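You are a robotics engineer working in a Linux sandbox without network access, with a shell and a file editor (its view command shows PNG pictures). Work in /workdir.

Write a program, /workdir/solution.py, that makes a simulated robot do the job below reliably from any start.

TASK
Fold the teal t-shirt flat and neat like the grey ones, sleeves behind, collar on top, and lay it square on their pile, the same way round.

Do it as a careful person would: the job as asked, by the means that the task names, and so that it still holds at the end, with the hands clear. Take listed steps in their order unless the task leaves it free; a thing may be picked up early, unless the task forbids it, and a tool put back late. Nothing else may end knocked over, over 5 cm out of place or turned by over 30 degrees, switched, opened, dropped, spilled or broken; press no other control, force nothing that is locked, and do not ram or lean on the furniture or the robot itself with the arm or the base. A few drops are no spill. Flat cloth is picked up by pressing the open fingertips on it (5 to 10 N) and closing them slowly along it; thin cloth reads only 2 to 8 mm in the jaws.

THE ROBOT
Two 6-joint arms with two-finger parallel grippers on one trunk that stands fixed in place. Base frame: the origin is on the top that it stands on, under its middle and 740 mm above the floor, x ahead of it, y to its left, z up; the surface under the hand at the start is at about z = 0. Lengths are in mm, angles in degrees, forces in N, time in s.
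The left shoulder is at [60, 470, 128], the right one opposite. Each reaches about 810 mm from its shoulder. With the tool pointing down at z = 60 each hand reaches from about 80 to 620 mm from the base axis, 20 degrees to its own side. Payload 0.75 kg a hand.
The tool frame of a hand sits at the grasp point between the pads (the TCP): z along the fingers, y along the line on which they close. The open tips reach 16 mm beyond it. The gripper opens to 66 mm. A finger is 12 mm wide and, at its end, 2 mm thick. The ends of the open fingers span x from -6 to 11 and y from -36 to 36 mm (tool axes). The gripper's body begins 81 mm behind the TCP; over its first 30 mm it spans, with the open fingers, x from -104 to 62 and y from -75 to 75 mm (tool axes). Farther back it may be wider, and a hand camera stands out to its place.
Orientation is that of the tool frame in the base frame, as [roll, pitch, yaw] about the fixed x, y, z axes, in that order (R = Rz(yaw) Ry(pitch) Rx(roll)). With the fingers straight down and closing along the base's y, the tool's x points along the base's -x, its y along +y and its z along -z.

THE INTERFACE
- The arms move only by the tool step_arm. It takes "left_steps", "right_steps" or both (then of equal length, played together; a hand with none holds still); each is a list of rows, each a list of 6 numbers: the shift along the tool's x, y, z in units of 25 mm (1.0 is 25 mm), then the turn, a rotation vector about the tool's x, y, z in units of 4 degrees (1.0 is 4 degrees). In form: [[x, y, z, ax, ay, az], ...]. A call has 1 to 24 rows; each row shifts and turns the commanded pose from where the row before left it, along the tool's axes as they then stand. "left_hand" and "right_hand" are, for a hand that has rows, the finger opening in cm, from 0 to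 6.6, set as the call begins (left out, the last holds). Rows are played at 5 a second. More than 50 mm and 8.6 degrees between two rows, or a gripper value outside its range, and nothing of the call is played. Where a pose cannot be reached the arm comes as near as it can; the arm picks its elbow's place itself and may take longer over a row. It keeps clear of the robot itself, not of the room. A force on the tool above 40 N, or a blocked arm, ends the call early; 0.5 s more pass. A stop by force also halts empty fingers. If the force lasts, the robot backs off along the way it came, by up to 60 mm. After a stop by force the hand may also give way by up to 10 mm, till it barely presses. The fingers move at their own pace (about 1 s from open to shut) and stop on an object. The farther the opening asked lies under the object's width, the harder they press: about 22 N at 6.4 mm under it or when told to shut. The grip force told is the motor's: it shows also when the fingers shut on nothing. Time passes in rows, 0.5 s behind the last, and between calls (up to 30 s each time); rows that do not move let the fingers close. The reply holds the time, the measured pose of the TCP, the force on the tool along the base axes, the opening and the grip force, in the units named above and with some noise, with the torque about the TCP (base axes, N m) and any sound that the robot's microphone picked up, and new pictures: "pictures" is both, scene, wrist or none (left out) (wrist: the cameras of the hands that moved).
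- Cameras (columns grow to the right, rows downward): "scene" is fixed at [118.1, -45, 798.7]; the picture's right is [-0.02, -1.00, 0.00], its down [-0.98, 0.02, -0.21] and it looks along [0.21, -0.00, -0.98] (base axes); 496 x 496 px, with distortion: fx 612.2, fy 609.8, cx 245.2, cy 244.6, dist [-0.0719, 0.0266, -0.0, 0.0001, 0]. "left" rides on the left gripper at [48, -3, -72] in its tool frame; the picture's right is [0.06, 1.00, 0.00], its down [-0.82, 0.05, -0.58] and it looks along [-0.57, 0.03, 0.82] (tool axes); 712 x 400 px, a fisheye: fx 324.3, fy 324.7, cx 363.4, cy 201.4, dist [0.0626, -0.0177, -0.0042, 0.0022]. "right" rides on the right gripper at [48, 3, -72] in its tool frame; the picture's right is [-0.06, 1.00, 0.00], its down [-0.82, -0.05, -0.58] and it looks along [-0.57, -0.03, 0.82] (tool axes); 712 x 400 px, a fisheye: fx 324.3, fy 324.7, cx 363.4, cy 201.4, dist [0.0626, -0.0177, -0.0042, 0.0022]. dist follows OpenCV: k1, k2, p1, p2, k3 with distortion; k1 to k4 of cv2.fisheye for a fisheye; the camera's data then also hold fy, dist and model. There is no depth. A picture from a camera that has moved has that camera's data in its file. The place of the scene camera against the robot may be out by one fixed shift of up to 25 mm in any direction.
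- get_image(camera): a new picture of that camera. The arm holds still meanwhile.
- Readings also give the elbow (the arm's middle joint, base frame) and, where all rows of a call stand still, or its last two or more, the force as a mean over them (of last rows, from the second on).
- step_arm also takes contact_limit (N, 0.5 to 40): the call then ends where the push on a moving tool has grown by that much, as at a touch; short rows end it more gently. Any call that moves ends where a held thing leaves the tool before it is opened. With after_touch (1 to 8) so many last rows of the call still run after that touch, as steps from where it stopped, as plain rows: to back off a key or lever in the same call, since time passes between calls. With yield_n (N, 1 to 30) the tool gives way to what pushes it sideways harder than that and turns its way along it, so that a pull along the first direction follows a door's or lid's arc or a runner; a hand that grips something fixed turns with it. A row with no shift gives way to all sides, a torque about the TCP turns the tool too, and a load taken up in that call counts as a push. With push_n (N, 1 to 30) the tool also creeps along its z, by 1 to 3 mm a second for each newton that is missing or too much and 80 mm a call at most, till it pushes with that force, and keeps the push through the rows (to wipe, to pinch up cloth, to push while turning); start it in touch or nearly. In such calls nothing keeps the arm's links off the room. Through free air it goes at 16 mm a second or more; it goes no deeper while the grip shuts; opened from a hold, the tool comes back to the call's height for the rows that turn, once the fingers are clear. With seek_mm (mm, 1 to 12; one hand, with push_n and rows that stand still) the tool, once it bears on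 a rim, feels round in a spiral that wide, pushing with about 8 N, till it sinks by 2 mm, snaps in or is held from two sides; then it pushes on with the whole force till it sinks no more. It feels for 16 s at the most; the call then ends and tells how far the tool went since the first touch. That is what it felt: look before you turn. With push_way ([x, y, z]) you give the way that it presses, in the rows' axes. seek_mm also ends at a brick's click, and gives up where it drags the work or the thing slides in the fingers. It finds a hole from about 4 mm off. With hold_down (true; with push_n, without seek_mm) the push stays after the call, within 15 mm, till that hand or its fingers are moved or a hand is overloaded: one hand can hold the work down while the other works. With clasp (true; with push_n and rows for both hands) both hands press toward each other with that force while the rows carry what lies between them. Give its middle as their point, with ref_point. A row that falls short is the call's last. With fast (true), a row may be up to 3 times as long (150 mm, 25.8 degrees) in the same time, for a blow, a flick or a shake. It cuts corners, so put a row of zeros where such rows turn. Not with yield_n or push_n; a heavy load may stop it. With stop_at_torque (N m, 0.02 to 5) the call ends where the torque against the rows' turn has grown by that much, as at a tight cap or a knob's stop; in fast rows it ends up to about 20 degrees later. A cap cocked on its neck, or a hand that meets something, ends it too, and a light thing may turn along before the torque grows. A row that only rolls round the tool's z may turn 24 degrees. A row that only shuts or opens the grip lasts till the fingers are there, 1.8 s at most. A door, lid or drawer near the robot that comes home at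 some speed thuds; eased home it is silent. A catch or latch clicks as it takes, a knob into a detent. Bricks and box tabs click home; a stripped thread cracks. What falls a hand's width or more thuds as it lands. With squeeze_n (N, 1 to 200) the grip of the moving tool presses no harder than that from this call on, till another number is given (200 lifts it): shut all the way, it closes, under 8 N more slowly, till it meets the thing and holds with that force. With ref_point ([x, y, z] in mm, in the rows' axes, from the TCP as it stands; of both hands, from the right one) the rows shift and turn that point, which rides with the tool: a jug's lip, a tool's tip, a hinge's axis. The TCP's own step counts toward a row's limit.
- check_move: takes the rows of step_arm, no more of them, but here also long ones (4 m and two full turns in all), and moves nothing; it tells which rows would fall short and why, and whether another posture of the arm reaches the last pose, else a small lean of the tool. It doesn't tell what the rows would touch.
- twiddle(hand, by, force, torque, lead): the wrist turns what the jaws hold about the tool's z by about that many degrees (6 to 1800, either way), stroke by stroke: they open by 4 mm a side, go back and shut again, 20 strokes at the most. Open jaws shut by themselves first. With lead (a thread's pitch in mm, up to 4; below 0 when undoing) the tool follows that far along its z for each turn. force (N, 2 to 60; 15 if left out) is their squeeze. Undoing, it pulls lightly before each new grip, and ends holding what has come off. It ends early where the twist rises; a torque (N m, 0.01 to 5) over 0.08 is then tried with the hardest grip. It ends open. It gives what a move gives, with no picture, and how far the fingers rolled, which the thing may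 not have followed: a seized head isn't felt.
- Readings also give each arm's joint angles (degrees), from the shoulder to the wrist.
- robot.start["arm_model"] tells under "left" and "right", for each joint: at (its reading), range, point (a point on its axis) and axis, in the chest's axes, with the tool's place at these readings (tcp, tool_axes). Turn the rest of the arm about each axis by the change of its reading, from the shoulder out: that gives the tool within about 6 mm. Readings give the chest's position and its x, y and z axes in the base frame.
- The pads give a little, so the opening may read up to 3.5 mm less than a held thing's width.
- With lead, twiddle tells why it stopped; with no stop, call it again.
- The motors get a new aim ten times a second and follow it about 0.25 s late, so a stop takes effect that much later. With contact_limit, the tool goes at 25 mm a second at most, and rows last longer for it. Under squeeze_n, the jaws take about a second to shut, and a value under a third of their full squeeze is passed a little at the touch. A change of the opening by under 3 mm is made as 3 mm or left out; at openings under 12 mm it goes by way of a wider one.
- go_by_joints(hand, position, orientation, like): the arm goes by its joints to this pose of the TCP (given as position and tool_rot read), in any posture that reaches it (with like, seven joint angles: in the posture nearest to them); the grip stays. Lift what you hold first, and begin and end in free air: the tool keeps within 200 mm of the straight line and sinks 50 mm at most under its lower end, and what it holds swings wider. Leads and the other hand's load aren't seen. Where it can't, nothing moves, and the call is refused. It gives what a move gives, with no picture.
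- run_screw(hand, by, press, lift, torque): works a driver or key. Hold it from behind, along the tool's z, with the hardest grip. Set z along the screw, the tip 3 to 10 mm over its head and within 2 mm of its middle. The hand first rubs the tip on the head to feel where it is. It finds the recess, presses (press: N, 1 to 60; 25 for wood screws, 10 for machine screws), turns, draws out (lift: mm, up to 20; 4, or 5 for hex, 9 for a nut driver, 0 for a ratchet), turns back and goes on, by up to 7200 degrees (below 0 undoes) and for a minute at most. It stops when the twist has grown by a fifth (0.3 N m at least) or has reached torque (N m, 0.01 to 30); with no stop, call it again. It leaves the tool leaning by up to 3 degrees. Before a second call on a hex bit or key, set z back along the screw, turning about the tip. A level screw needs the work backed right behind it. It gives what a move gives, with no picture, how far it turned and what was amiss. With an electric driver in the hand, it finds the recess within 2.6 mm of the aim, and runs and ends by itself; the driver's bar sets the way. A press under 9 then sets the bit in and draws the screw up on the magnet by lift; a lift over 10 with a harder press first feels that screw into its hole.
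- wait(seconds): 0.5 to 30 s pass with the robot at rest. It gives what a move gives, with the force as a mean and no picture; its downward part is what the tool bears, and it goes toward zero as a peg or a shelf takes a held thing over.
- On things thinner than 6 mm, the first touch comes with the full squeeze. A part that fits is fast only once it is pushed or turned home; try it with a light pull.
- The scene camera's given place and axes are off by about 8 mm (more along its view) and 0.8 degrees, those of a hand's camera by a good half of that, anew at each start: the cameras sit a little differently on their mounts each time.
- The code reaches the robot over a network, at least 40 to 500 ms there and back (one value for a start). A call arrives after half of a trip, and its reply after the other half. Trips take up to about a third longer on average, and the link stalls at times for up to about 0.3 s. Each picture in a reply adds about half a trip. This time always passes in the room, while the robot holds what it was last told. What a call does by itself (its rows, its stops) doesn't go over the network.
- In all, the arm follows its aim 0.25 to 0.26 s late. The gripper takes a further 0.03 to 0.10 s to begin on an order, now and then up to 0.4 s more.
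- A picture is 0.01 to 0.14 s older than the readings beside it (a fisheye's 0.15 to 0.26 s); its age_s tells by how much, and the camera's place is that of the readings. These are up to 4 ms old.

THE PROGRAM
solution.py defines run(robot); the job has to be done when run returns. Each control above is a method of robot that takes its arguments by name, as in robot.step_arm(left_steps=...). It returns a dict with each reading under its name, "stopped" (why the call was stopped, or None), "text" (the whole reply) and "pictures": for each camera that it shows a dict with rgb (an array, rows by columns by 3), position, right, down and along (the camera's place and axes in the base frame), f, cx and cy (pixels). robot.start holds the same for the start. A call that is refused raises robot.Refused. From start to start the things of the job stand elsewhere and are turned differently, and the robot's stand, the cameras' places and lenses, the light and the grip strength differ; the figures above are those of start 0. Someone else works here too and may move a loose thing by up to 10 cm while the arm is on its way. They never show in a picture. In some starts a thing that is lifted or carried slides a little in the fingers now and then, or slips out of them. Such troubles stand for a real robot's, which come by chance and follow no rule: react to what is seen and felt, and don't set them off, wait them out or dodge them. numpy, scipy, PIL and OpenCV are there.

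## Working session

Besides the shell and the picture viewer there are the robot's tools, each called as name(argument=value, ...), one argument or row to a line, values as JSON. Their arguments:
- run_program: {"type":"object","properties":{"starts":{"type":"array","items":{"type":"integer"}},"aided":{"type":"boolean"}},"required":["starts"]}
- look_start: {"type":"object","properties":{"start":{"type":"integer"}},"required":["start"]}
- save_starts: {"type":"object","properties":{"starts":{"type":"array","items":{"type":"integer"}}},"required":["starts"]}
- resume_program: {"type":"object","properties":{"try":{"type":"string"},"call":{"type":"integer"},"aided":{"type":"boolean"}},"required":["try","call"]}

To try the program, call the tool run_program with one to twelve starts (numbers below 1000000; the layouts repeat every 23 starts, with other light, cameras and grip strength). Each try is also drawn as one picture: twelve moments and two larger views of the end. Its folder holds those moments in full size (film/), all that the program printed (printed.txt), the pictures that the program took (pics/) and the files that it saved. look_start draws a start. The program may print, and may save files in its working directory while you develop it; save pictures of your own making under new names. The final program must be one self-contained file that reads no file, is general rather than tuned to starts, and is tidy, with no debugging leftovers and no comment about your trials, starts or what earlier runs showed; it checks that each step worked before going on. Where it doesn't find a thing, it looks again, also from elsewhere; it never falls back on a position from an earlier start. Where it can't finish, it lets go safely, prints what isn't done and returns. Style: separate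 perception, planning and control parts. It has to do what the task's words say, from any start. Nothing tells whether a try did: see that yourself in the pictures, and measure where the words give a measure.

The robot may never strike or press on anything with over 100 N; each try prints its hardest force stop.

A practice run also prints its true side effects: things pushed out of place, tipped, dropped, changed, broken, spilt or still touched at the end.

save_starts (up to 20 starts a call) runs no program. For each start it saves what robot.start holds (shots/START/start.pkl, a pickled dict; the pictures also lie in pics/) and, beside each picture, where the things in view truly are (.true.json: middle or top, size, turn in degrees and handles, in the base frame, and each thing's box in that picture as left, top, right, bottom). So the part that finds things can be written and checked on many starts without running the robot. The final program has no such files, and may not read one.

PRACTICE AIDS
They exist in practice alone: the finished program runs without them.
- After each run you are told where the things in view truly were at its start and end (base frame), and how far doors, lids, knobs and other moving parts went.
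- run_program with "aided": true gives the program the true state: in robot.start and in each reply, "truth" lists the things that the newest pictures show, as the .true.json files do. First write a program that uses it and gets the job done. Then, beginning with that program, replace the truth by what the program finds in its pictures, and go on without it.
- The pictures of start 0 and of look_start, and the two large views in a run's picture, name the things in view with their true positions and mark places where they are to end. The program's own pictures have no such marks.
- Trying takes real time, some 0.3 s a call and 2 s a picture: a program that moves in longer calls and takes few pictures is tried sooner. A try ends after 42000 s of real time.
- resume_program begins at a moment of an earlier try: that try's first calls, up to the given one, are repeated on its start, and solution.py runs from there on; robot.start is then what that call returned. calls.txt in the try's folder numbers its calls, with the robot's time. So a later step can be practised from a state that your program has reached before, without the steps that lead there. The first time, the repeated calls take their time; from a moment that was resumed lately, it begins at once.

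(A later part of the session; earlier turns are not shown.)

View /workdir/tmp/o.png

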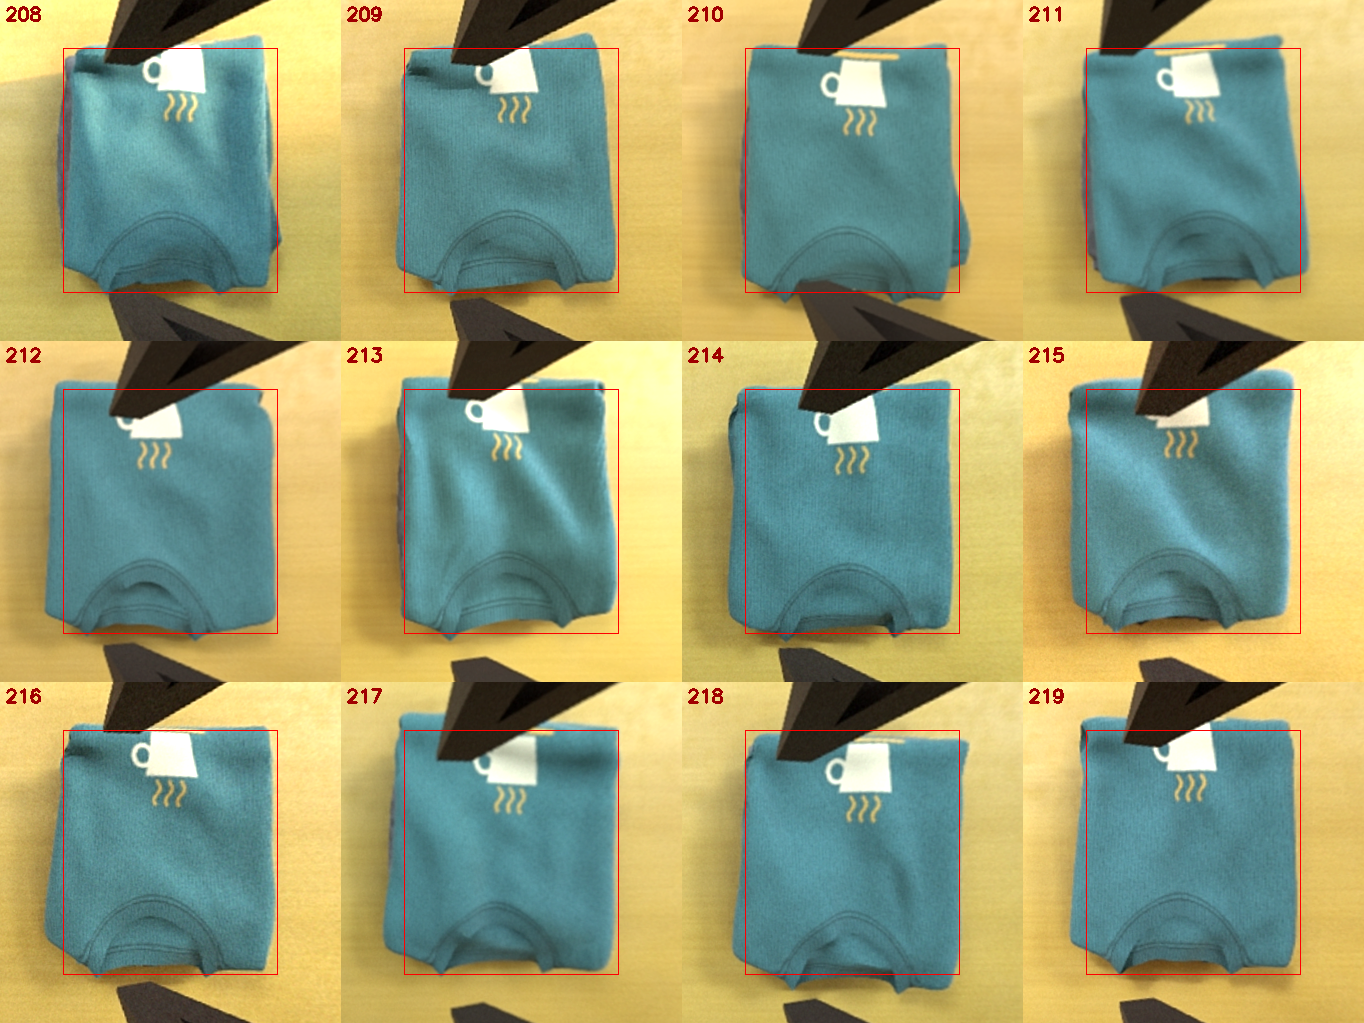

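```bash
cd /workdir && tail -5 tmp/slab.txt && cat dev/ev2.py && diff solution.py dev/sol.py && wc solution.py
```

```text
056 174 3 2 0
056 175 2 1 0
056 176 16 13 -2
056 179 5 4 0
056 184 7 6 0
"""outline of the final packet in the top slab's frame, from the overview pictures before and after. Unaided runs: tmp/slab.txt holds 'run start dx dy dyaw'"""
import sys,glob,re,os,numpy as np,cv2
sys.path.insert(0,'/workdir/dev'); import sol; from sol import *; from t1 import load; from t2 import hand_of
last={}; _ls=sol.least_squares
def ls(*a,**k): r=_ls(*a,**k); last['x']=r.x; return r
sol.least_squares=ls
SL={tuple(l.split()[:2]):np.array(l.split()[2:],float) for l in open('/workdir/tmp/slab.txt')} if os.path.exists('/workdir/tmp/slab.txt') else {}
def one(d):
    run,st=d.split('/')[-1].split('_start'); F=sorted(glob.glob(f'{d}/pics/*_left.png')); P=[load(f) for f in F]; H=[hand_of(p,'left') for p in P]; cam=HandCamera(P[0],H[0],66)
    ov=[i for i,h in enumerate(H) if h.tip[2]>270 and h.tip[1]>300]
    if len(ov)<2: return
    b=ov[-1]; a=[i for i in ov[:-1] if np.linalg.norm(H[i].tip-H[b].tip)<25 and i<b-1]
    if not a: return
    pa,pb=(cam.corrected(P[i],H[i],66) for i in(a[-1],b)); spot=H[b].tip[:2]-[-10,85]
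    pile=Pile(spot,0.); pile=search(View(pa,pile,spot,330),pile,120,range(-12,13,6)); va=View(pa,pile,pile.xy,180); pile=fit(va,pile,FROM_ABOVE).thing; tilt,rise=last['x'][3:5]*3,last['x'][5]*8
    t=None; dr=SL.get((run,st),np.zeros(3))
    if os.path.exists(d+'/log.txt'):
        L=open(d+'/log.txt').read(); G=[np.array([*eval(x)[:2],float(y)-90]) for x,y in re.findall(r'GREY (\[.*\]) (\S+)',L) if eval(x)[2]>20]
        if G: dr=G[-1]-G[0]; t=eval(re.findall(r'TRUTH (.*)',L)[-1]); top=Pile(G[-1][:2],G[-1][2])
    now=pile.moved(dr[:2]+[3,-2],dr[2]); s=np.arange(-170,171.); uv=np.stack(np.meshgrid(s,s,indexing='ij'),-1); xy=now.point(uv[...,:1],uv[...,1:])
    piv=np.array([*va.centre,va.z]); X=np.dstack([xy,np.full(xy.shape[:2],54.-rise)]).reshape(-1,3); X=piv+Rotation.from_rotvec([*tilt,0],degrees=True).inv().apply(X-piv)
    c,r,g=project(pb,X.reshape(341,341,3)); w=c.astype(np.float32),r.astype(np.float32); rgb=cv2.remap(balanced(pb['rgb']),*w,cv2.INTER_LINEAR)
    m=ndimage.binary_opening(rgb[...,1]-rgb[...,0]>.1*(rgb[...,1]+rgb[...,0])+1,iterations=3); lab,_=ndimage.label(m)
    if not m.any(): return
    m=lab==np.bincount(lab[lab>0]).argmax(); Q=uv[m]; lo,hi=Q.min(0),Q.max(0); e=np.array([-122-lo[0],hi[0]-122,hi[1]-107.5,-107.5-lo[1]])
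    (_,_),(a1,a2),an=cv2.minAreaRect(Q.astype(np.float32)); 
    if an>45: an-=90; a1,a2=a2,a1
    if an<-45: an+=90; a1,a2=a2,a1
    ed=[f(Q[abs(Q[:,0]-u)<12,1]) for u in(-65,70) for f in(np.max,np.min)]
    fill=ndimage.binary_fill_holes(m); U=s[(s>lo[0]+40)&(s<lo[0]+215)]; ED=np.array([[Q[Q[:,0]==u,1].max(),-Q[Q[:,0]==u,1].min()] for u in U]); sl=np.polyfit(U,(ED[:,0]-ED[:,1])/2,1)[0]; ED=ED-np.outer(U*sl,[1,-1]); po=ED.max(0)-np.median(ED,0)
    ok=po.max()<=15 and np.abs(e).max()<=25 and abs(a1-244)<=25 and abs(a2-215)<=25
    raw=cv2.remap(pb['rgb'],*w,cv2.INTER_CUBIC); im=np.clip(raw[::-1,::-1,::-1]*(135/np.median(raw[m][:,1])),0,255).astype(np.uint8).copy(); cv2.rectangle(im,(170-107,170-122),(170+107,170+122),(0,0,255)); 
    if t:
        for q in t.get('corners',[])+[t['neck']]: u,v=top.local(np.array(q[:2])); cv2.circle(im,(int(170-v),int(170-u)),3,(255,0,255),-1)
    cv2.putText(im,st,(5,20),0,.6,(0,0,160),2)
    return '%s %6s near%4d far%4d left%4d right%4d %3dx%3d turn%3d | near %4d %4d far %4d %4d | out %2d %2d | drag %2d %s'%(run,st,*e,a1,a2,an,*ed,*po,np.hypot(*dr[:2]),'ok' if ok else 'BAD'),[*e,a1,a2,an,*ed,*po],im
if __name__=='__main__':
    from multiprocessing import Pool
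    D=sum((sorted(glob.glob(f'/workdir/runs/{r}_start*'),key=lambda s:int(s.split('start')[1])) for r in sys.argv[1:]),[])
    O=[o for o in Pool(4).map(one,D) if o]; print('\n'.join(o[0] for o in O)); R=np.array([o[1] for o in O]); print('mean',R.mean(0).round(),'\nsd  ',R.std(0).round()); I=[cv2.resize(o[2],None,fx=.78,fy=.78,interpolation=cv2.INTER_AREA) if len(O)>12 else o[2] for o in O]; n=6 if len(O)>12 else 4
    while len(I)%n: I.append(0*I[0])
    cv2.imwrite('/workdir/tmp/o.png',np.vstack([np.hstack(I[i:i+n]) for i in range(0,len(I),n)]))
 1020  5674 48158 solution.py
```

```bash
cd /workdir && sed -n 1,520p solution.py
```

```text
"""Fold the teal t-shirt like the grey ones and lay it on their pile.

The shirt lies flat and face up, and stays face up throughout. Each fold is made by pinching
the cloth on the fold line, lifting it and laying it down over the part that hangs: first one
side with its sleeve, then the other, then the hem, then the lower half. The left hand then
draws the packet by a corner up onto the pile, while the right hand's camera watches its course.

Lengths are in mm and angles in degrees. A thing's own frame has u along its length, away from
the collar, and v to the left of that. Poses are those of the fingertips.
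"""
from collections import namedtuple
from contextlib import suppress
from dataclasses import dataclass, replace

import cv2
import numpy as np
from scipy import ndimage
from scipy.optimize import least_squares
from scipy.spatial.transform import Rotation

HANDS = ('left', 'right')
Pose = namedtuple('Pose', 'tip axes')


class Unfinished(Exception):
    """The job cannot be carried on."""


class Blocked(Unfinished):
    """A move was stopped on its way."""


def heading(angle):
    return np.array([np.cos(np.radians(angle)), np.sin(np.radians(angle))])


def bearing(vector):
    return np.degrees(np.arctan2(vector[1], vector[0]))


def wrapped(angle):
    return (angle + 180) % 360 - 180


def pose(xy, z, yaw, pitch=0., roll=0.):
    """Fingers down, closing across yaw; pitch points them toward yaw, roll to the left of it."""
    turn = Rotation.from_euler('ZXY', [yaw, roll, -pitch], degrees=True).as_matrix()
    return Pose(np.array([*xy, z], float), turn @ np.diag([-1., 1., -1.]))


def shifted(start, x=0., y=0., z=0.):
    return Pose(start.tip + [x, y, z], start.axes)


# ---------------------------------------------------------------------------------------------
# Perception
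# ---------------------------------------------------------------------------------------------

HALF_OUTLINE = [(-1, 0), (-2, 14), (-7, 38), (-11, 48), (-18, 57), (-8, 68), (-3, 77), (19, 137),
                (34, 172), (96, 274), (106, 281), (204, 220), (190, 184), (483, 182)]
SHOULDER, HEM = 32., 461.               # u of the two ends of a side fold
UNFOLDED = 600.                         # an edge this far out cuts nothing off the outline
PILE_LENGTH, PILE_WIDTH, PILE_TOP = 244., 215., 41.
WOOD = np.array([1.19, 1., .555])       # the table's colour in white light
FINGER_END = [(70, 29), (0, 0), (-6, 33), (10, 85)]         # in px, outward and down from a fingertip's corner
FINGER_COVER = [(-7, -9), (-14, 35), (18, 320), (400, 320), (400, 50), (170, 45), (5, -10)]


class DistanceMap:
    """Signed distance to a region of the shirt's frame, negative inside."""
    CORNER, SIZE = np.array([-150., -400.]), 800

    def __init__(self, inside):
        self.values = ndimage.distance_transform_edt(~inside) - ndimage.distance_transform_edt(inside)

    @classmethod
    def cells(cls):
        return cls.CORNER + np.stack(np.mgrid[:cls.SIZE, :cls.SIZE], -1)

    @classmethod
    def of_outline(cls, half):
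        corners = np.array(half + [(u, -v) for u, v in reversed(half)]) - cls.CORNER
        blank = np.zeros((cls.SIZE, cls.SIZE), np.uint8)
        return cls(cv2.fillPoly(blank, [corners[:, ::-1].astype(np.int32)], 1) > 0)

    def middle(self):
        return self.CORNER + np.unravel_index(self.values.argmin(), self.values.shape)

    def __call__(self, uv):
        return ndimage.map_coordinates(self.values, np.moveaxis(uv - self.CORNER, -1, 0), order=1, mode='nearest')


OUTLINE = DistanceMap.of_outline(HALF_OUTLINE)


@dataclass(frozen=True)
class Thing:
    """Something that lies at xy, with its u along yaw."""
    xy: np.ndarray
    yaw: float
    sizes: tuple = ()

    def point(self, u, v):
        return self.xy + u * heading(self.yaw) + v * heading(self.yaw + 90)

    def local(self, xy):
        return (xy - self.xy) @ np.array([heading(self.yaw), heading(self.yaw + 90)]).T

    def moved(self, shift, turn=0., pivot=None):
        pivot = self.xy if pivot is None else pivot
        arm = self.xy - pivot
        return replace(self, xy=pivot + shift + arm[0] * heading(turn) + arm[1] * heading(turn + 90),
                       yaw=self.yaw + turn)


@dataclass(frozen=True)
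class Shirt(Thing):
    """xy is the neck. sizes: left edge at shoulder and hem, right edge likewise, and length."""
    levels: tuple = (3.,)
    motif: DistanceMap = None
    SURROUND = np.inf                   # how far round it nothing has its colour

    @staticmethod
    def shows_in(rgb):
        red, green = rgb[..., 0], rgb[..., 1]
        return green - red > np.maximum(4, .06 * (green + red))

    def edges(self, u):
        """How far the left and the right fold lie from the middle at u."""
        share = (u - SHOULDER) / (HEM - SHOULDER)
        return tuple(top + (low - top) * share for top, low in (self.sizes[:2], self.sizes[2:4]))

    def distance(self, xy):
        uv = self.local(xy)
        u, v = uv[..., 0], uv[..., 1]
        left, right = self.edges(u)
        parts = [OUTLINE(uv), v - left, -v - right, u - self.sizes[4]]
        return np.maximum.reduce(parts + ([-self.motif(uv)] if self.motif else []))


@dataclass(frozen=True)
class Pile(Thing):
    """xy is the middle."""
    levels: tuple = (12., PILE_TOP - 8)
    SURROUND = 40.
    COLLAR = 14.                        # how far the collar's tips stand out of its outline

    @staticmethod
    def shows_in(rgb):
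        red, blue = rgb[..., 0], rgb[..., 2]
        return (red - blue < .2 * (red + blue)) & (red + blue > 50) & ~Shirt.shows_in(rgb)

    def distance(self, xy):
        offsets = np.abs(self.local(xy) - [self.COLLAR / 2, 0])
        return (offsets - [(PILE_LENGTH - self.COLLAR) / 2, PILE_WIDTH / 2]).max(-1)


def project(picture, points):
    """Column and row of base-frame points, and whether the lens shows them well."""
    x, y, z = np.moveaxis((points - picture['position']) @ np.array(
        [picture['right'], picture['down'], picture['along']]).T, -1, 0)
    off_axis, k = np.hypot(x, y) + 1e-9, picture['dist']
    angle = np.arctan2(off_axis, z)
    if picture['model'] == 'fisheye':
        radius, good = angle * np.polyval([*k[3::-1], 1], angle ** 2), angle < np.radians(60)
    else:
        slope, good = np.tan(np.minimum(angle, 1)), angle < np.radians(40)
        radius = slope * np.polyval([k[4], k[1], k[0], 1], slope ** 2)
    return (picture['cx'] + picture['f'] * radius * x / off_axis,
            picture['cy'] + picture['fy'] * radius * y / off_axis, good)


class HandCamera:
    """Corrects the place of a hand's camera, which sits millimetres off, by where it shows the open fingers."""
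    REACH = 45                          # px searched round each fingertip

    def __init__(self, picture, at, gap):
        darkness = -np.log(cv2.GaussianBlur(picture['rgb'][..., 1].astype(np.float32), (0, 0), 1) + 8)
        expected = self.corrected(picture, at, gap, np.zeros(3))['fingertips']
        found = [self.find_fingertip(darkness, tip, side) for tip, side in zip(expected, (-1, 1))]
        self.shift = least_squares(
            lambda shift: np.append((self.corrected(picture, at, gap, shift)['fingertips'] - found) / 2, shift / 5),
            np.zeros(3), loss='cauchy', f_scale=3).x

    @classmethod
    def find_fingertip(cls, darkness, near, side):
        """The pixel where all edges of a finger's end have the dark on their inner side."""
        places = near + np.stack(np.mgrid[-cls.REACH:cls.REACH + 1, -cls.REACH:cls.REACH + 1], -1).reshape(-1, 1, 2)
        corners, contrasts = np.array(FINGER_END) * [side, 1], []
        for start, end in zip(corners, corners[1:]):
            inward = 2.5 * heading(bearing(end - start) - 90 * side)
            inner, outer = (ndimage.map_coordinates(darkness.T, (places + np.linspace(start, end, 12) + step).T, order=1)
                            for step in (inward, -inward))
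            contrasts.append(np.tanh(2 * (inner - outer)).mean(0))
        return places[(np.min(contrasts, 0) + np.mean(contrasts, 0)).argmax(), 0]

    def corrected(self, picture, at, gap, shift=None):
        """The picture with the camera's true place, and with the pixels of the fingertips."""
        axes = np.array([picture['right'], picture['down'], picture['along']])
        picture = {**picture, 'position': picture['position'] + (self.shift if shift is None else shift) @ axes}
        corners = at.tip + np.array([[11, -gap / 2, 0], [11, gap / 2, 0]]) @ at.axes.T
        return {**picture, 'fingertips': np.column_stack(project(picture, corners)[:2])}


def clear_pixels(picture):
    """The pixels that the camera's own fingers do not cover."""
    clear = np.ones(picture['rgb'].shape[:2], np.uint8)
    for tip, side in zip(picture.get('fingertips', ()), (-1, 1)):
        cv2.fillPoly(clear, [(tip + np.array(FINGER_COVER) * [side, 1]).astype(np.int32)], 0)
    return cv2.erode(clear, np.ones((7, 7), np.uint8), borderValue=0)


def balanced(rgb):
    """The smoothed picture without its colour cast, which shows on the table's wood."""
    rgb = cv2.GaussianBlur(rgb.astype(np.float32), (0, 0), 1)
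    red, green, blue = np.moveaxis(rgb, -1, 0)
    wood = (green ** 2 > 1.3 * red * blue) & (blue < .7 * green) & (green > 60) & (red < 245)
    if wood.sum() < 500:
        return rgb
    return rgb * np.float32(WOOD / np.median(rgb[wood] / green[wood, None], axis=0))


class View:
    """A picture laid out on a level square round centre, with the cells that show one kind of thing."""
    CELL = 1.5

    def __init__(self, picture, thing, centre, radius):
        self.eye, self.z = np.array(picture['position']), np.mean(thing.levels)
        self.centre, self.radius = np.array(centre, float), radius
        self.cells = self.square(radius, self.CELL)
        points = np.dstack([self.cells, np.full(self.cells.shape[:2], self.z)])
        column, row, good = project(picture, points)
        where = column.astype(np.float32), row.astype(np.float32)
        self.rgb = cv2.remap(balanced(picture['rgb']), *where, cv2.INTER_LINEAR)
        self.seen = good & (cv2.remap(clear_pixels(picture), *where, cv2.INTER_NEAREST) > 0)
        if isinstance(thing, Pile):
            self.seen &= ~ndimage.binary_dilation(ndimage.binary_opening(Shirt.shows_in(self.rgb), iterations=2), iterations=3)
        share = ndimage.gaussian_filter((thing.shows_in(self.rgb) & self.seen) * 1., 2)
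        self.found = self.seen & (share > .5 * ndimage.gaussian_filter(self.seen * 1., 2))
        border = ndimage.binary_dilation(self.found) & ~ndimage.binary_erosion(self.found)
        self.rim = points[border & ndimage.binary_erosion(self.seen, iterations=3)][::7]

    def square(self, radius, cell):
        steps = np.arange(-radius, radius + cell / 2, cell)
        return self.centre + np.stack(np.meshgrid(steps, steps, indexing='ij'), -1)

    def distance(self, thing, points, tilt=(0., 0.), rise=0.):
        """How far the rays to points miss the thing's silhouette, given an error of the camera's place."""
        pivot, turn = np.array([*self.centre, self.z]), Rotation.from_rotvec([*tilt, 0], degrees=True)
        eye, rays = pivot + turn.apply(self.eye - pivot) + [0, 0, rise], turn.apply(points - self.eye)
        drop = np.minimum(rays[:, 2:], -1)
        return np.minimum.reduce([thing.distance(eye[:2] + rays[:, :2] * (z - eye[2]) / drop) for z in thing.levels])


Match = namedtuple('Match', 'thing spill lack area')
Doubt = namedtuple('Doubt', 'shift turn size tilt rise focus')
FROM_AFAR = Doubt(shift=30., turn=5., size=12., tilt=.7, rise=15., focus=np.inf)
FROM_ABOVE = Doubt(shift=30., turn=5., size=12., tilt=3., rise=8., focus=np.inf)
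FROM_NEAR = Doubt(shift=6., turn=3., size=5., tilt=3., rise=5., focus=60.)
ALIGNED = Doubt(shift=30., turn=5., size=8., tilt=.1, rise=1., focus=80.)


def search(view, thing, reach, turns):
    """The shift and turn of the thing, tried on a coarse grid, that best covers what the view shows."""
    if not view.found.any():
        return thing
    every, cell = 4, 4 * view.CELL
    steps = int(reach / cell)
    votes = (np.where(view.found, 1, -1) * view.seen)[::every, ::every].astype(np.float32)
    shifts = cell * (steps - np.stack(np.mgrid[:2 * steps + 1, :2 * steps + 1], -1))
    pivot, tried = view.cells[view.found].mean(0), []
    for turn in turns:
        turned = thing.moved(0., turn, pivot)
        distance = turned.distance(view.square(view.radius + steps * cell, cell))
        pattern = np.select([distance < 0, distance < thing.SURROUND], [1, -1]).astype(np.float32)
        score = cv2.matchTemplate(pattern, votes, cv2.TM_CCORR) - 20 * (shifts ** 2).sum(-1) / reach ** 2
        best = np.unravel_index(score.argmax(), score.shape)
        tried.append((score[best], turn, turned.moved(shifts[best])))
    return max(tried, key=lambda entry: entry[:2])[2]


def fit(view, thing, doubt):
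    """Adjust the thing and the camera's error to the rim in the view; the rim near its centre counts most.

    The match tells the areas that show the thing outside its outline, and that do not inside it.
    """
    spread = np.array([doubt.shift] * 2 + [doubt.turn] + [doubt.tilt] * 2 + [doubt.rise] + [doubt.size] * len(thing.sizes))
    rim = view.rim[view.distance(thing, view.rim) < thing.SURROUND]
    noise = 2 * (1 + (np.linalg.norm(rim[:, :2] - view.centre, axis=1) / doubt.focus) ** 2)

    def trial(change):
        change = change * spread
        resized = replace(thing, sizes=tuple(np.add(thing.sizes, change[6:])))
        return resized.moved(change[:2], change[2], view.centre), change[3:5], change[5]

    def errors(change, slack):
        tried, tilt, rise = trial(change)
        miss = view.distance(tried, rim, tilt, rise) / (noise + slack)
        return np.concatenate([.5 * np.sign(miss) * np.sqrt(2 * np.log1p(miss ** 2 / 2)), change])

    change = np.zeros(len(spread))
    for slack in (8., 0.) if len(rim) else ():
        change = least_squares(errors, change, args=(slack,), max_nfev=30).x
    thing, tilt, rise = trial(change)
    seen = view.seen & (np.linalg.norm(view.cells - view.centre, axis=-1) < 2 * doubt.focus)
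    points = np.column_stack([view.cells[seen], np.full(seen.sum(), view.z)])
    distance, found = view.distance(thing, points, tilt, rise), view.found[seen]
    areas = (found & (distance > 8) & (distance < min(150, thing.SURROUND)), ~found & (distance < -8), distance < 0)
    return Match(thing, *(area.sum() * view.CELL ** 2 for area in areas))


def misfit(match):
    return (match.spill + match.lack + 1) / (match.area + 1)


def aligned(picture, turn):
    return {**picture, **{axis: turn.as_matrix() @ picture[axis] for axis in ('right', 'down', 'along')}}


def camera_turn(picture, pile):
    """The turn of a hand's camera, whose axes read some degrees off, that shows the pile at its known place."""
    turn = Rotation.identity()
    for reach in (120, 24, 12):
        view = View(aligned(picture, turn), pile, pile.xy, 160 + reach)
        match = fit(view, search(view, pile, reach, range(-12, 13, 6)), ALIGNED)
        rays = [[np.append(thing.point(u, v), view.z) - view.eye for u in (-115, 115) for v in (-115, 115)]
                for thing in (pile, match.thing)]
        turn = Rotation.align_vectors(*rays)[0] * turn
    return turn if misfit(match) < .3 else None


def read_motif(view, shirt):
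    """The print on the shirt's front, which marks the shirt where its outline does not."""
    holes = view.seen & ~view.found & (shirt.distance(view.cells) < -50)
    holes &= view.rgb.sum(-1) > np.median(view.rgb[view.found].sum(-1))
    where = (shirt.point(*np.moveaxis(DistanceMap.cells(), -1, 0)[..., None]) - view.cells[0, 0]) / view.CELL
    motif = ndimage.map_coordinates(holes * 1., np.moveaxis(where, -1, 0), order=1) > .5
    return DistanceMap(motif) if motif.sum() > 300 else None


def collar_forward(view, pile):
    """The pile with its u pointing away from the side where the neckline shows."""
    grey = view.rgb.mean(-1)
    lines = np.abs(ndimage.gaussian_filter(grey, 1) - ndimage.gaussian_filter(grey, 4))

    def neckline(turned):
        u, v = np.moveaxis(turned.local(view.cells), -1, 0)
        window = (u > -90) & (u < -35) & (np.abs(v) < 60) & ndimage.binary_erosion(view.found, iterations=6)
        return lines[window].mean() if window.sum() > 300 else 0.

    return max((replace(pile, yaw=wrapped(pile.yaw + turn)) for turn in (0, 90, 180, 270)), key=neckline)


# ---------------------------------------------------------------------------------------------
# Planning
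# ---------------------------------------------------------------------------------------------

SHOULDERS = {'left': np.array([60., 470., 128.]), 'right': np.array([60., -470., 128.])}
UPPER_ARM, FOREARM, WRIST_TO_TIP, TCP_TO_TIP = 306., 300., 216., 16.
GRIPPER_CORNERS = np.array([[x, side * y, z] for side in (1, -1) for x, y, z in (
    (62, 75, -97), (-40, 75, -97), (-104, 25, -97), (-130, 25, -136), (0, 75, -127))], float)
PARKED = {'left': pose((260, 400), 200, -60), 'right': pose((220, -470), 300, 45)}
NEAT = 25.                              # how far the packet's edges may lie from the pile's

Grip = namedtuple('Grip', 'xy yaw pitch')
Leg = namedtuple('Leg', 'stops pace')
Pinch = namedtuple('Pinch', 'opening least_gap')
Tow = namedtuple('Tow', 'xy z yaw')     # the packet's pinched corner, and the packet's yaw
ONE_LAYER, TWO_LAYERS, ALL_LAYERS = 1.2, 2.4, 5.        # least finger gaps with so much cloth doubled in them


def above(grip, z):
    return pose(grip.xy, z, grip.yaw, grip.pitch)


def wrist(hand, at):
    """The wrist's place, from the shoulder."""
    return at.tip - WRIST_TO_TIP * at.axes[:, 2] - SHOULDERS[hand]


def in_reach(hand, at):
    """Whether the arm gets there without being stretched out or its wrist bent to the limit."""
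    offset = wrist(hand, at)
    length, level = np.linalg.norm(offset), np.hypot(*offset[:2])
    inner = np.arccos(np.clip((FOREARM ** 2 + length ** 2 - UPPER_ARM ** 2) / (2 * FOREARM * length), -1, 1))
    slope = np.arctan2(offset[2], level) - inner
    forearm = np.array([*(offset[:2] / level * np.cos(slope)), np.sin(slope)])
    return (length <= np.interp(at.tip[2], [30, 150], [590, 562])
            and forearm @ at.axes[:, 2] >= np.cos(np.radians(116)))


def reachable(hand, at):
    """The pose, with the fingers tilted away from the shoulder as far as the arm needs."""
    hinge = np.append(heading(bearing(at.tip - SHOULDERS[hand]) - 90), 0)
    for tilt in np.arange(0, 90, .5):
        tilted = Pose(at.tip, Rotation.from_rotvec(hinge * tilt, degrees=True).as_matrix() @ at.axes)
        if in_reach(hand, tilted):
            return tilted
    raise Unfinished(f'the {hand} hand cannot reach {np.round(at.tip)}')


def mast_clearance(hand, at):
    """The room between the arm and the camera mast, which stands on the base axis."""
    corners = at.tip + GRIPPER_CORNERS @ at.axes.T
    gripper = np.hypot(corners[:, 0], corners[:, 1]) - np.where(corners[:, 2] < 70, 55, 25)
    joint = SHOULDERS[hand] + wrist(hand, at)
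    links = np.vstack([np.linspace(SHOULDERS[hand], joint, 30), np.linspace(joint, at.tip - 106 * at.axes[:, 2], 5)])
    return min(gripper.min(), np.hypot(links[:, 0], links[:, 1]).min() - 65)


def easiest_grip(hand, xy, yaw):
    """The grip nearest to upright and to yaw that is in reach and clear of the mast."""
    def cost(grip):
        at = above(grip, 4)
        return (1.5 * (grip.yaw - yaw) ** 2 + grip.pitch ** 2 + 300 * max(0, np.linalg.norm(wrist(hand, at)) - 587)
                + 40 * max(0, 45 - mast_clearance(hand, at)))

    return min((Grip(xy, yaw + twist, pitch) for twist in range(-35, 36, 5) for pitch in range(-40, 41, 2)), key=cost)


def camera_on(target, distance, azimuth, elevation):
    """The pose from which a hand's camera looks at target."""
    axes = pose((0, 0), 0, azimuth, 55 - elevation).axes
    return Pose(np.array(target, float) - axes @ (distance * np.array([-.57, 0, .82]) + [48, 0, -88]), axes)


class SideFold:
    """A fold along the shirt: the left hand pinches its line at the hem, the right at the shoulder."""
    cloth_top = 4.
    pinches = Pinch(42, TWO_LAYERS), Pinch(52, TWO_LAYERS), Pinch(60, TWO_LAYERS), Pinch(60, ONE_LAYER)
    line = (0., 0.)                     # v of the fold at the shoulder and at the hem

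    def __init__(self, seen):
        hem, shoulder = seen['left'].point(HEM, self.line[1]), seen['right'].point(SHOULDER, self.line[0])
        self.middle, self.yaw = (hem + shoulder) / 2, bearing(hem - shoulder)
        self.span = np.linalg.norm(hem - shoulder) - 3
        self.grips = {'left': easiest_grip('left', hem, self.yaw - 180),
                      'right': easiest_grip('right', shoulder, self.yaw)}

    def hands(self, middle, yaw, z, leans=(0, 0), pitches=(0, 0), twist=.6):
        """The line held taut along yaw; a lean points the fingers to the left of it."""
        reach, turn = self.span / 2 * heading(yaw), yaw - self.yaw
        left, right = self.grips['left'].yaw + 180 - self.yaw, self.grips['right'].yaw - self.yaw
        return {'left': pose(middle + reach, z, self.yaw + turn - 180 + twist * left, pitches[0], -leans[0]),
                'right': pose(middle - reach, z, self.yaw + turn + twist * right, pitches[1], leans[1])}

    def across(self, distance):
        return self.middle + distance * heading(self.yaw + 90)

    def lift(self):
        pitches = [self.grips[hand].pitch for hand in HANDS]
        return self.hands(self.across(-np.sign(self.line[0]) * 20), self.yaw, 50, pitches=pitches, twist=1)


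class LeftSide(SideFold):
    """The shirt is lifted clear, turned across the table, and laid down toward the robot."""
    line = (99., 95.)
    LAID_AT = np.array([160., -108.])

    def approach(self):
        return [{hand: pose((np.clip(grip.xy[0], 250, 400), grip.xy[1] + aside), 200, yaw)
                 for (hand, grip), aside, yaw in zip(self.grips.items(), (100, -150), (-90, 0))}]

    def swing(self, ahead, z, lean, pitch=0, yaw=90):
        return self.hands(self.LAID_AT + [ahead, 0], yaw, z, (lean, .4 * lean), (pitch, 0))

    def carry(self):
        rising = self.hands(np.array([max(345, self.middle[0] + 15), self.middle[1] - 60]), self.yaw + 20, 220,
                            pitches=(self.grips['left'].pitch, self.grips['right'].pitch / 2))
        return [Leg([rising, self.swing(200, 390, -15, 0, 60), self.swing(290, 405, -35, 10),
                     self.swing(375, 405, -40, 10), self.swing(375, 405, -40, 10)], 45),
                Leg([self.swing(325, 335, -40, 10), self.swing(185, 180, -30), self.swing(75, 72, -22),
                     self.swing(15, 20, -18), self.swing(0, 12, -18)], 28)]

    def leave(self):
        return [self.swing(-10, 60, -10)]


class RightSide(SideFold):
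    """The line is drawn back over the shirt till the side hangs, and laid down over it again."""
    line = (-96., -78.)

    def approach(self):
        return [{hand: above(grip, 100) for hand, grip in self.grips.items()}]

    def swing(self, back, z, lean):
        return self.hands(self.across(back), self.yaw, z, (lean, lean))

    def carry(self):
        return [Leg([self.swing(*stop) for stop in (
            (100, 115, 15), (170, 190, 25), (160, 160, 30), (90, 90, 35), (20, 22, 35), (0, 12, 35))], 24)]

    def leave(self):
        return [self.swing(-25, 55, 35)]


class CrossFold:
    """A fold across the strip: each hand pinches its line just inside one edge."""
    cloth_top = 9.
    pinches = Pinch(62, ALL_LAYERS), Pinch(66, ALL_LAYERS), Pinch(66, ONE_LAYER), Pinch(66, ONE_LAYER)
    line = 0.                           # u of the fold
    INSET = 18.

    def __init__(self, seen):
        left = seen['left'].point(self.line, seen['left'].edges(self.line)[0] - self.INSET)
        right = seen['right'].point(self.line, self.INSET - seen['right'].edges(self.line)[1])
        self.yaw = seen['scene'].yaw
        crowding = max(0, 168 - np.linalg.norm(left - right))
        self.grips = {'left': Grip(left, self.yaw - 90, 12 + .3 * crowding),
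                      'right': Grip(right, self.yaw - 90, -.25 * crowding)}

    def hands(self, along, z, leans=(0, 0), aside=0.):
        """The line moved toward the hem and to the left; a lean points the fingers toward the hem."""
        shift = along * heading(self.yaw) + aside * heading(self.yaw + 90)
        return {hand: pose(grip.xy + shift, z, grip.yaw, grip.pitch, lean)
                for (hand, grip), lean in zip(self.grips.items(), leans)}

    def approach(self):
        return [self.hands(0, 90)]
```

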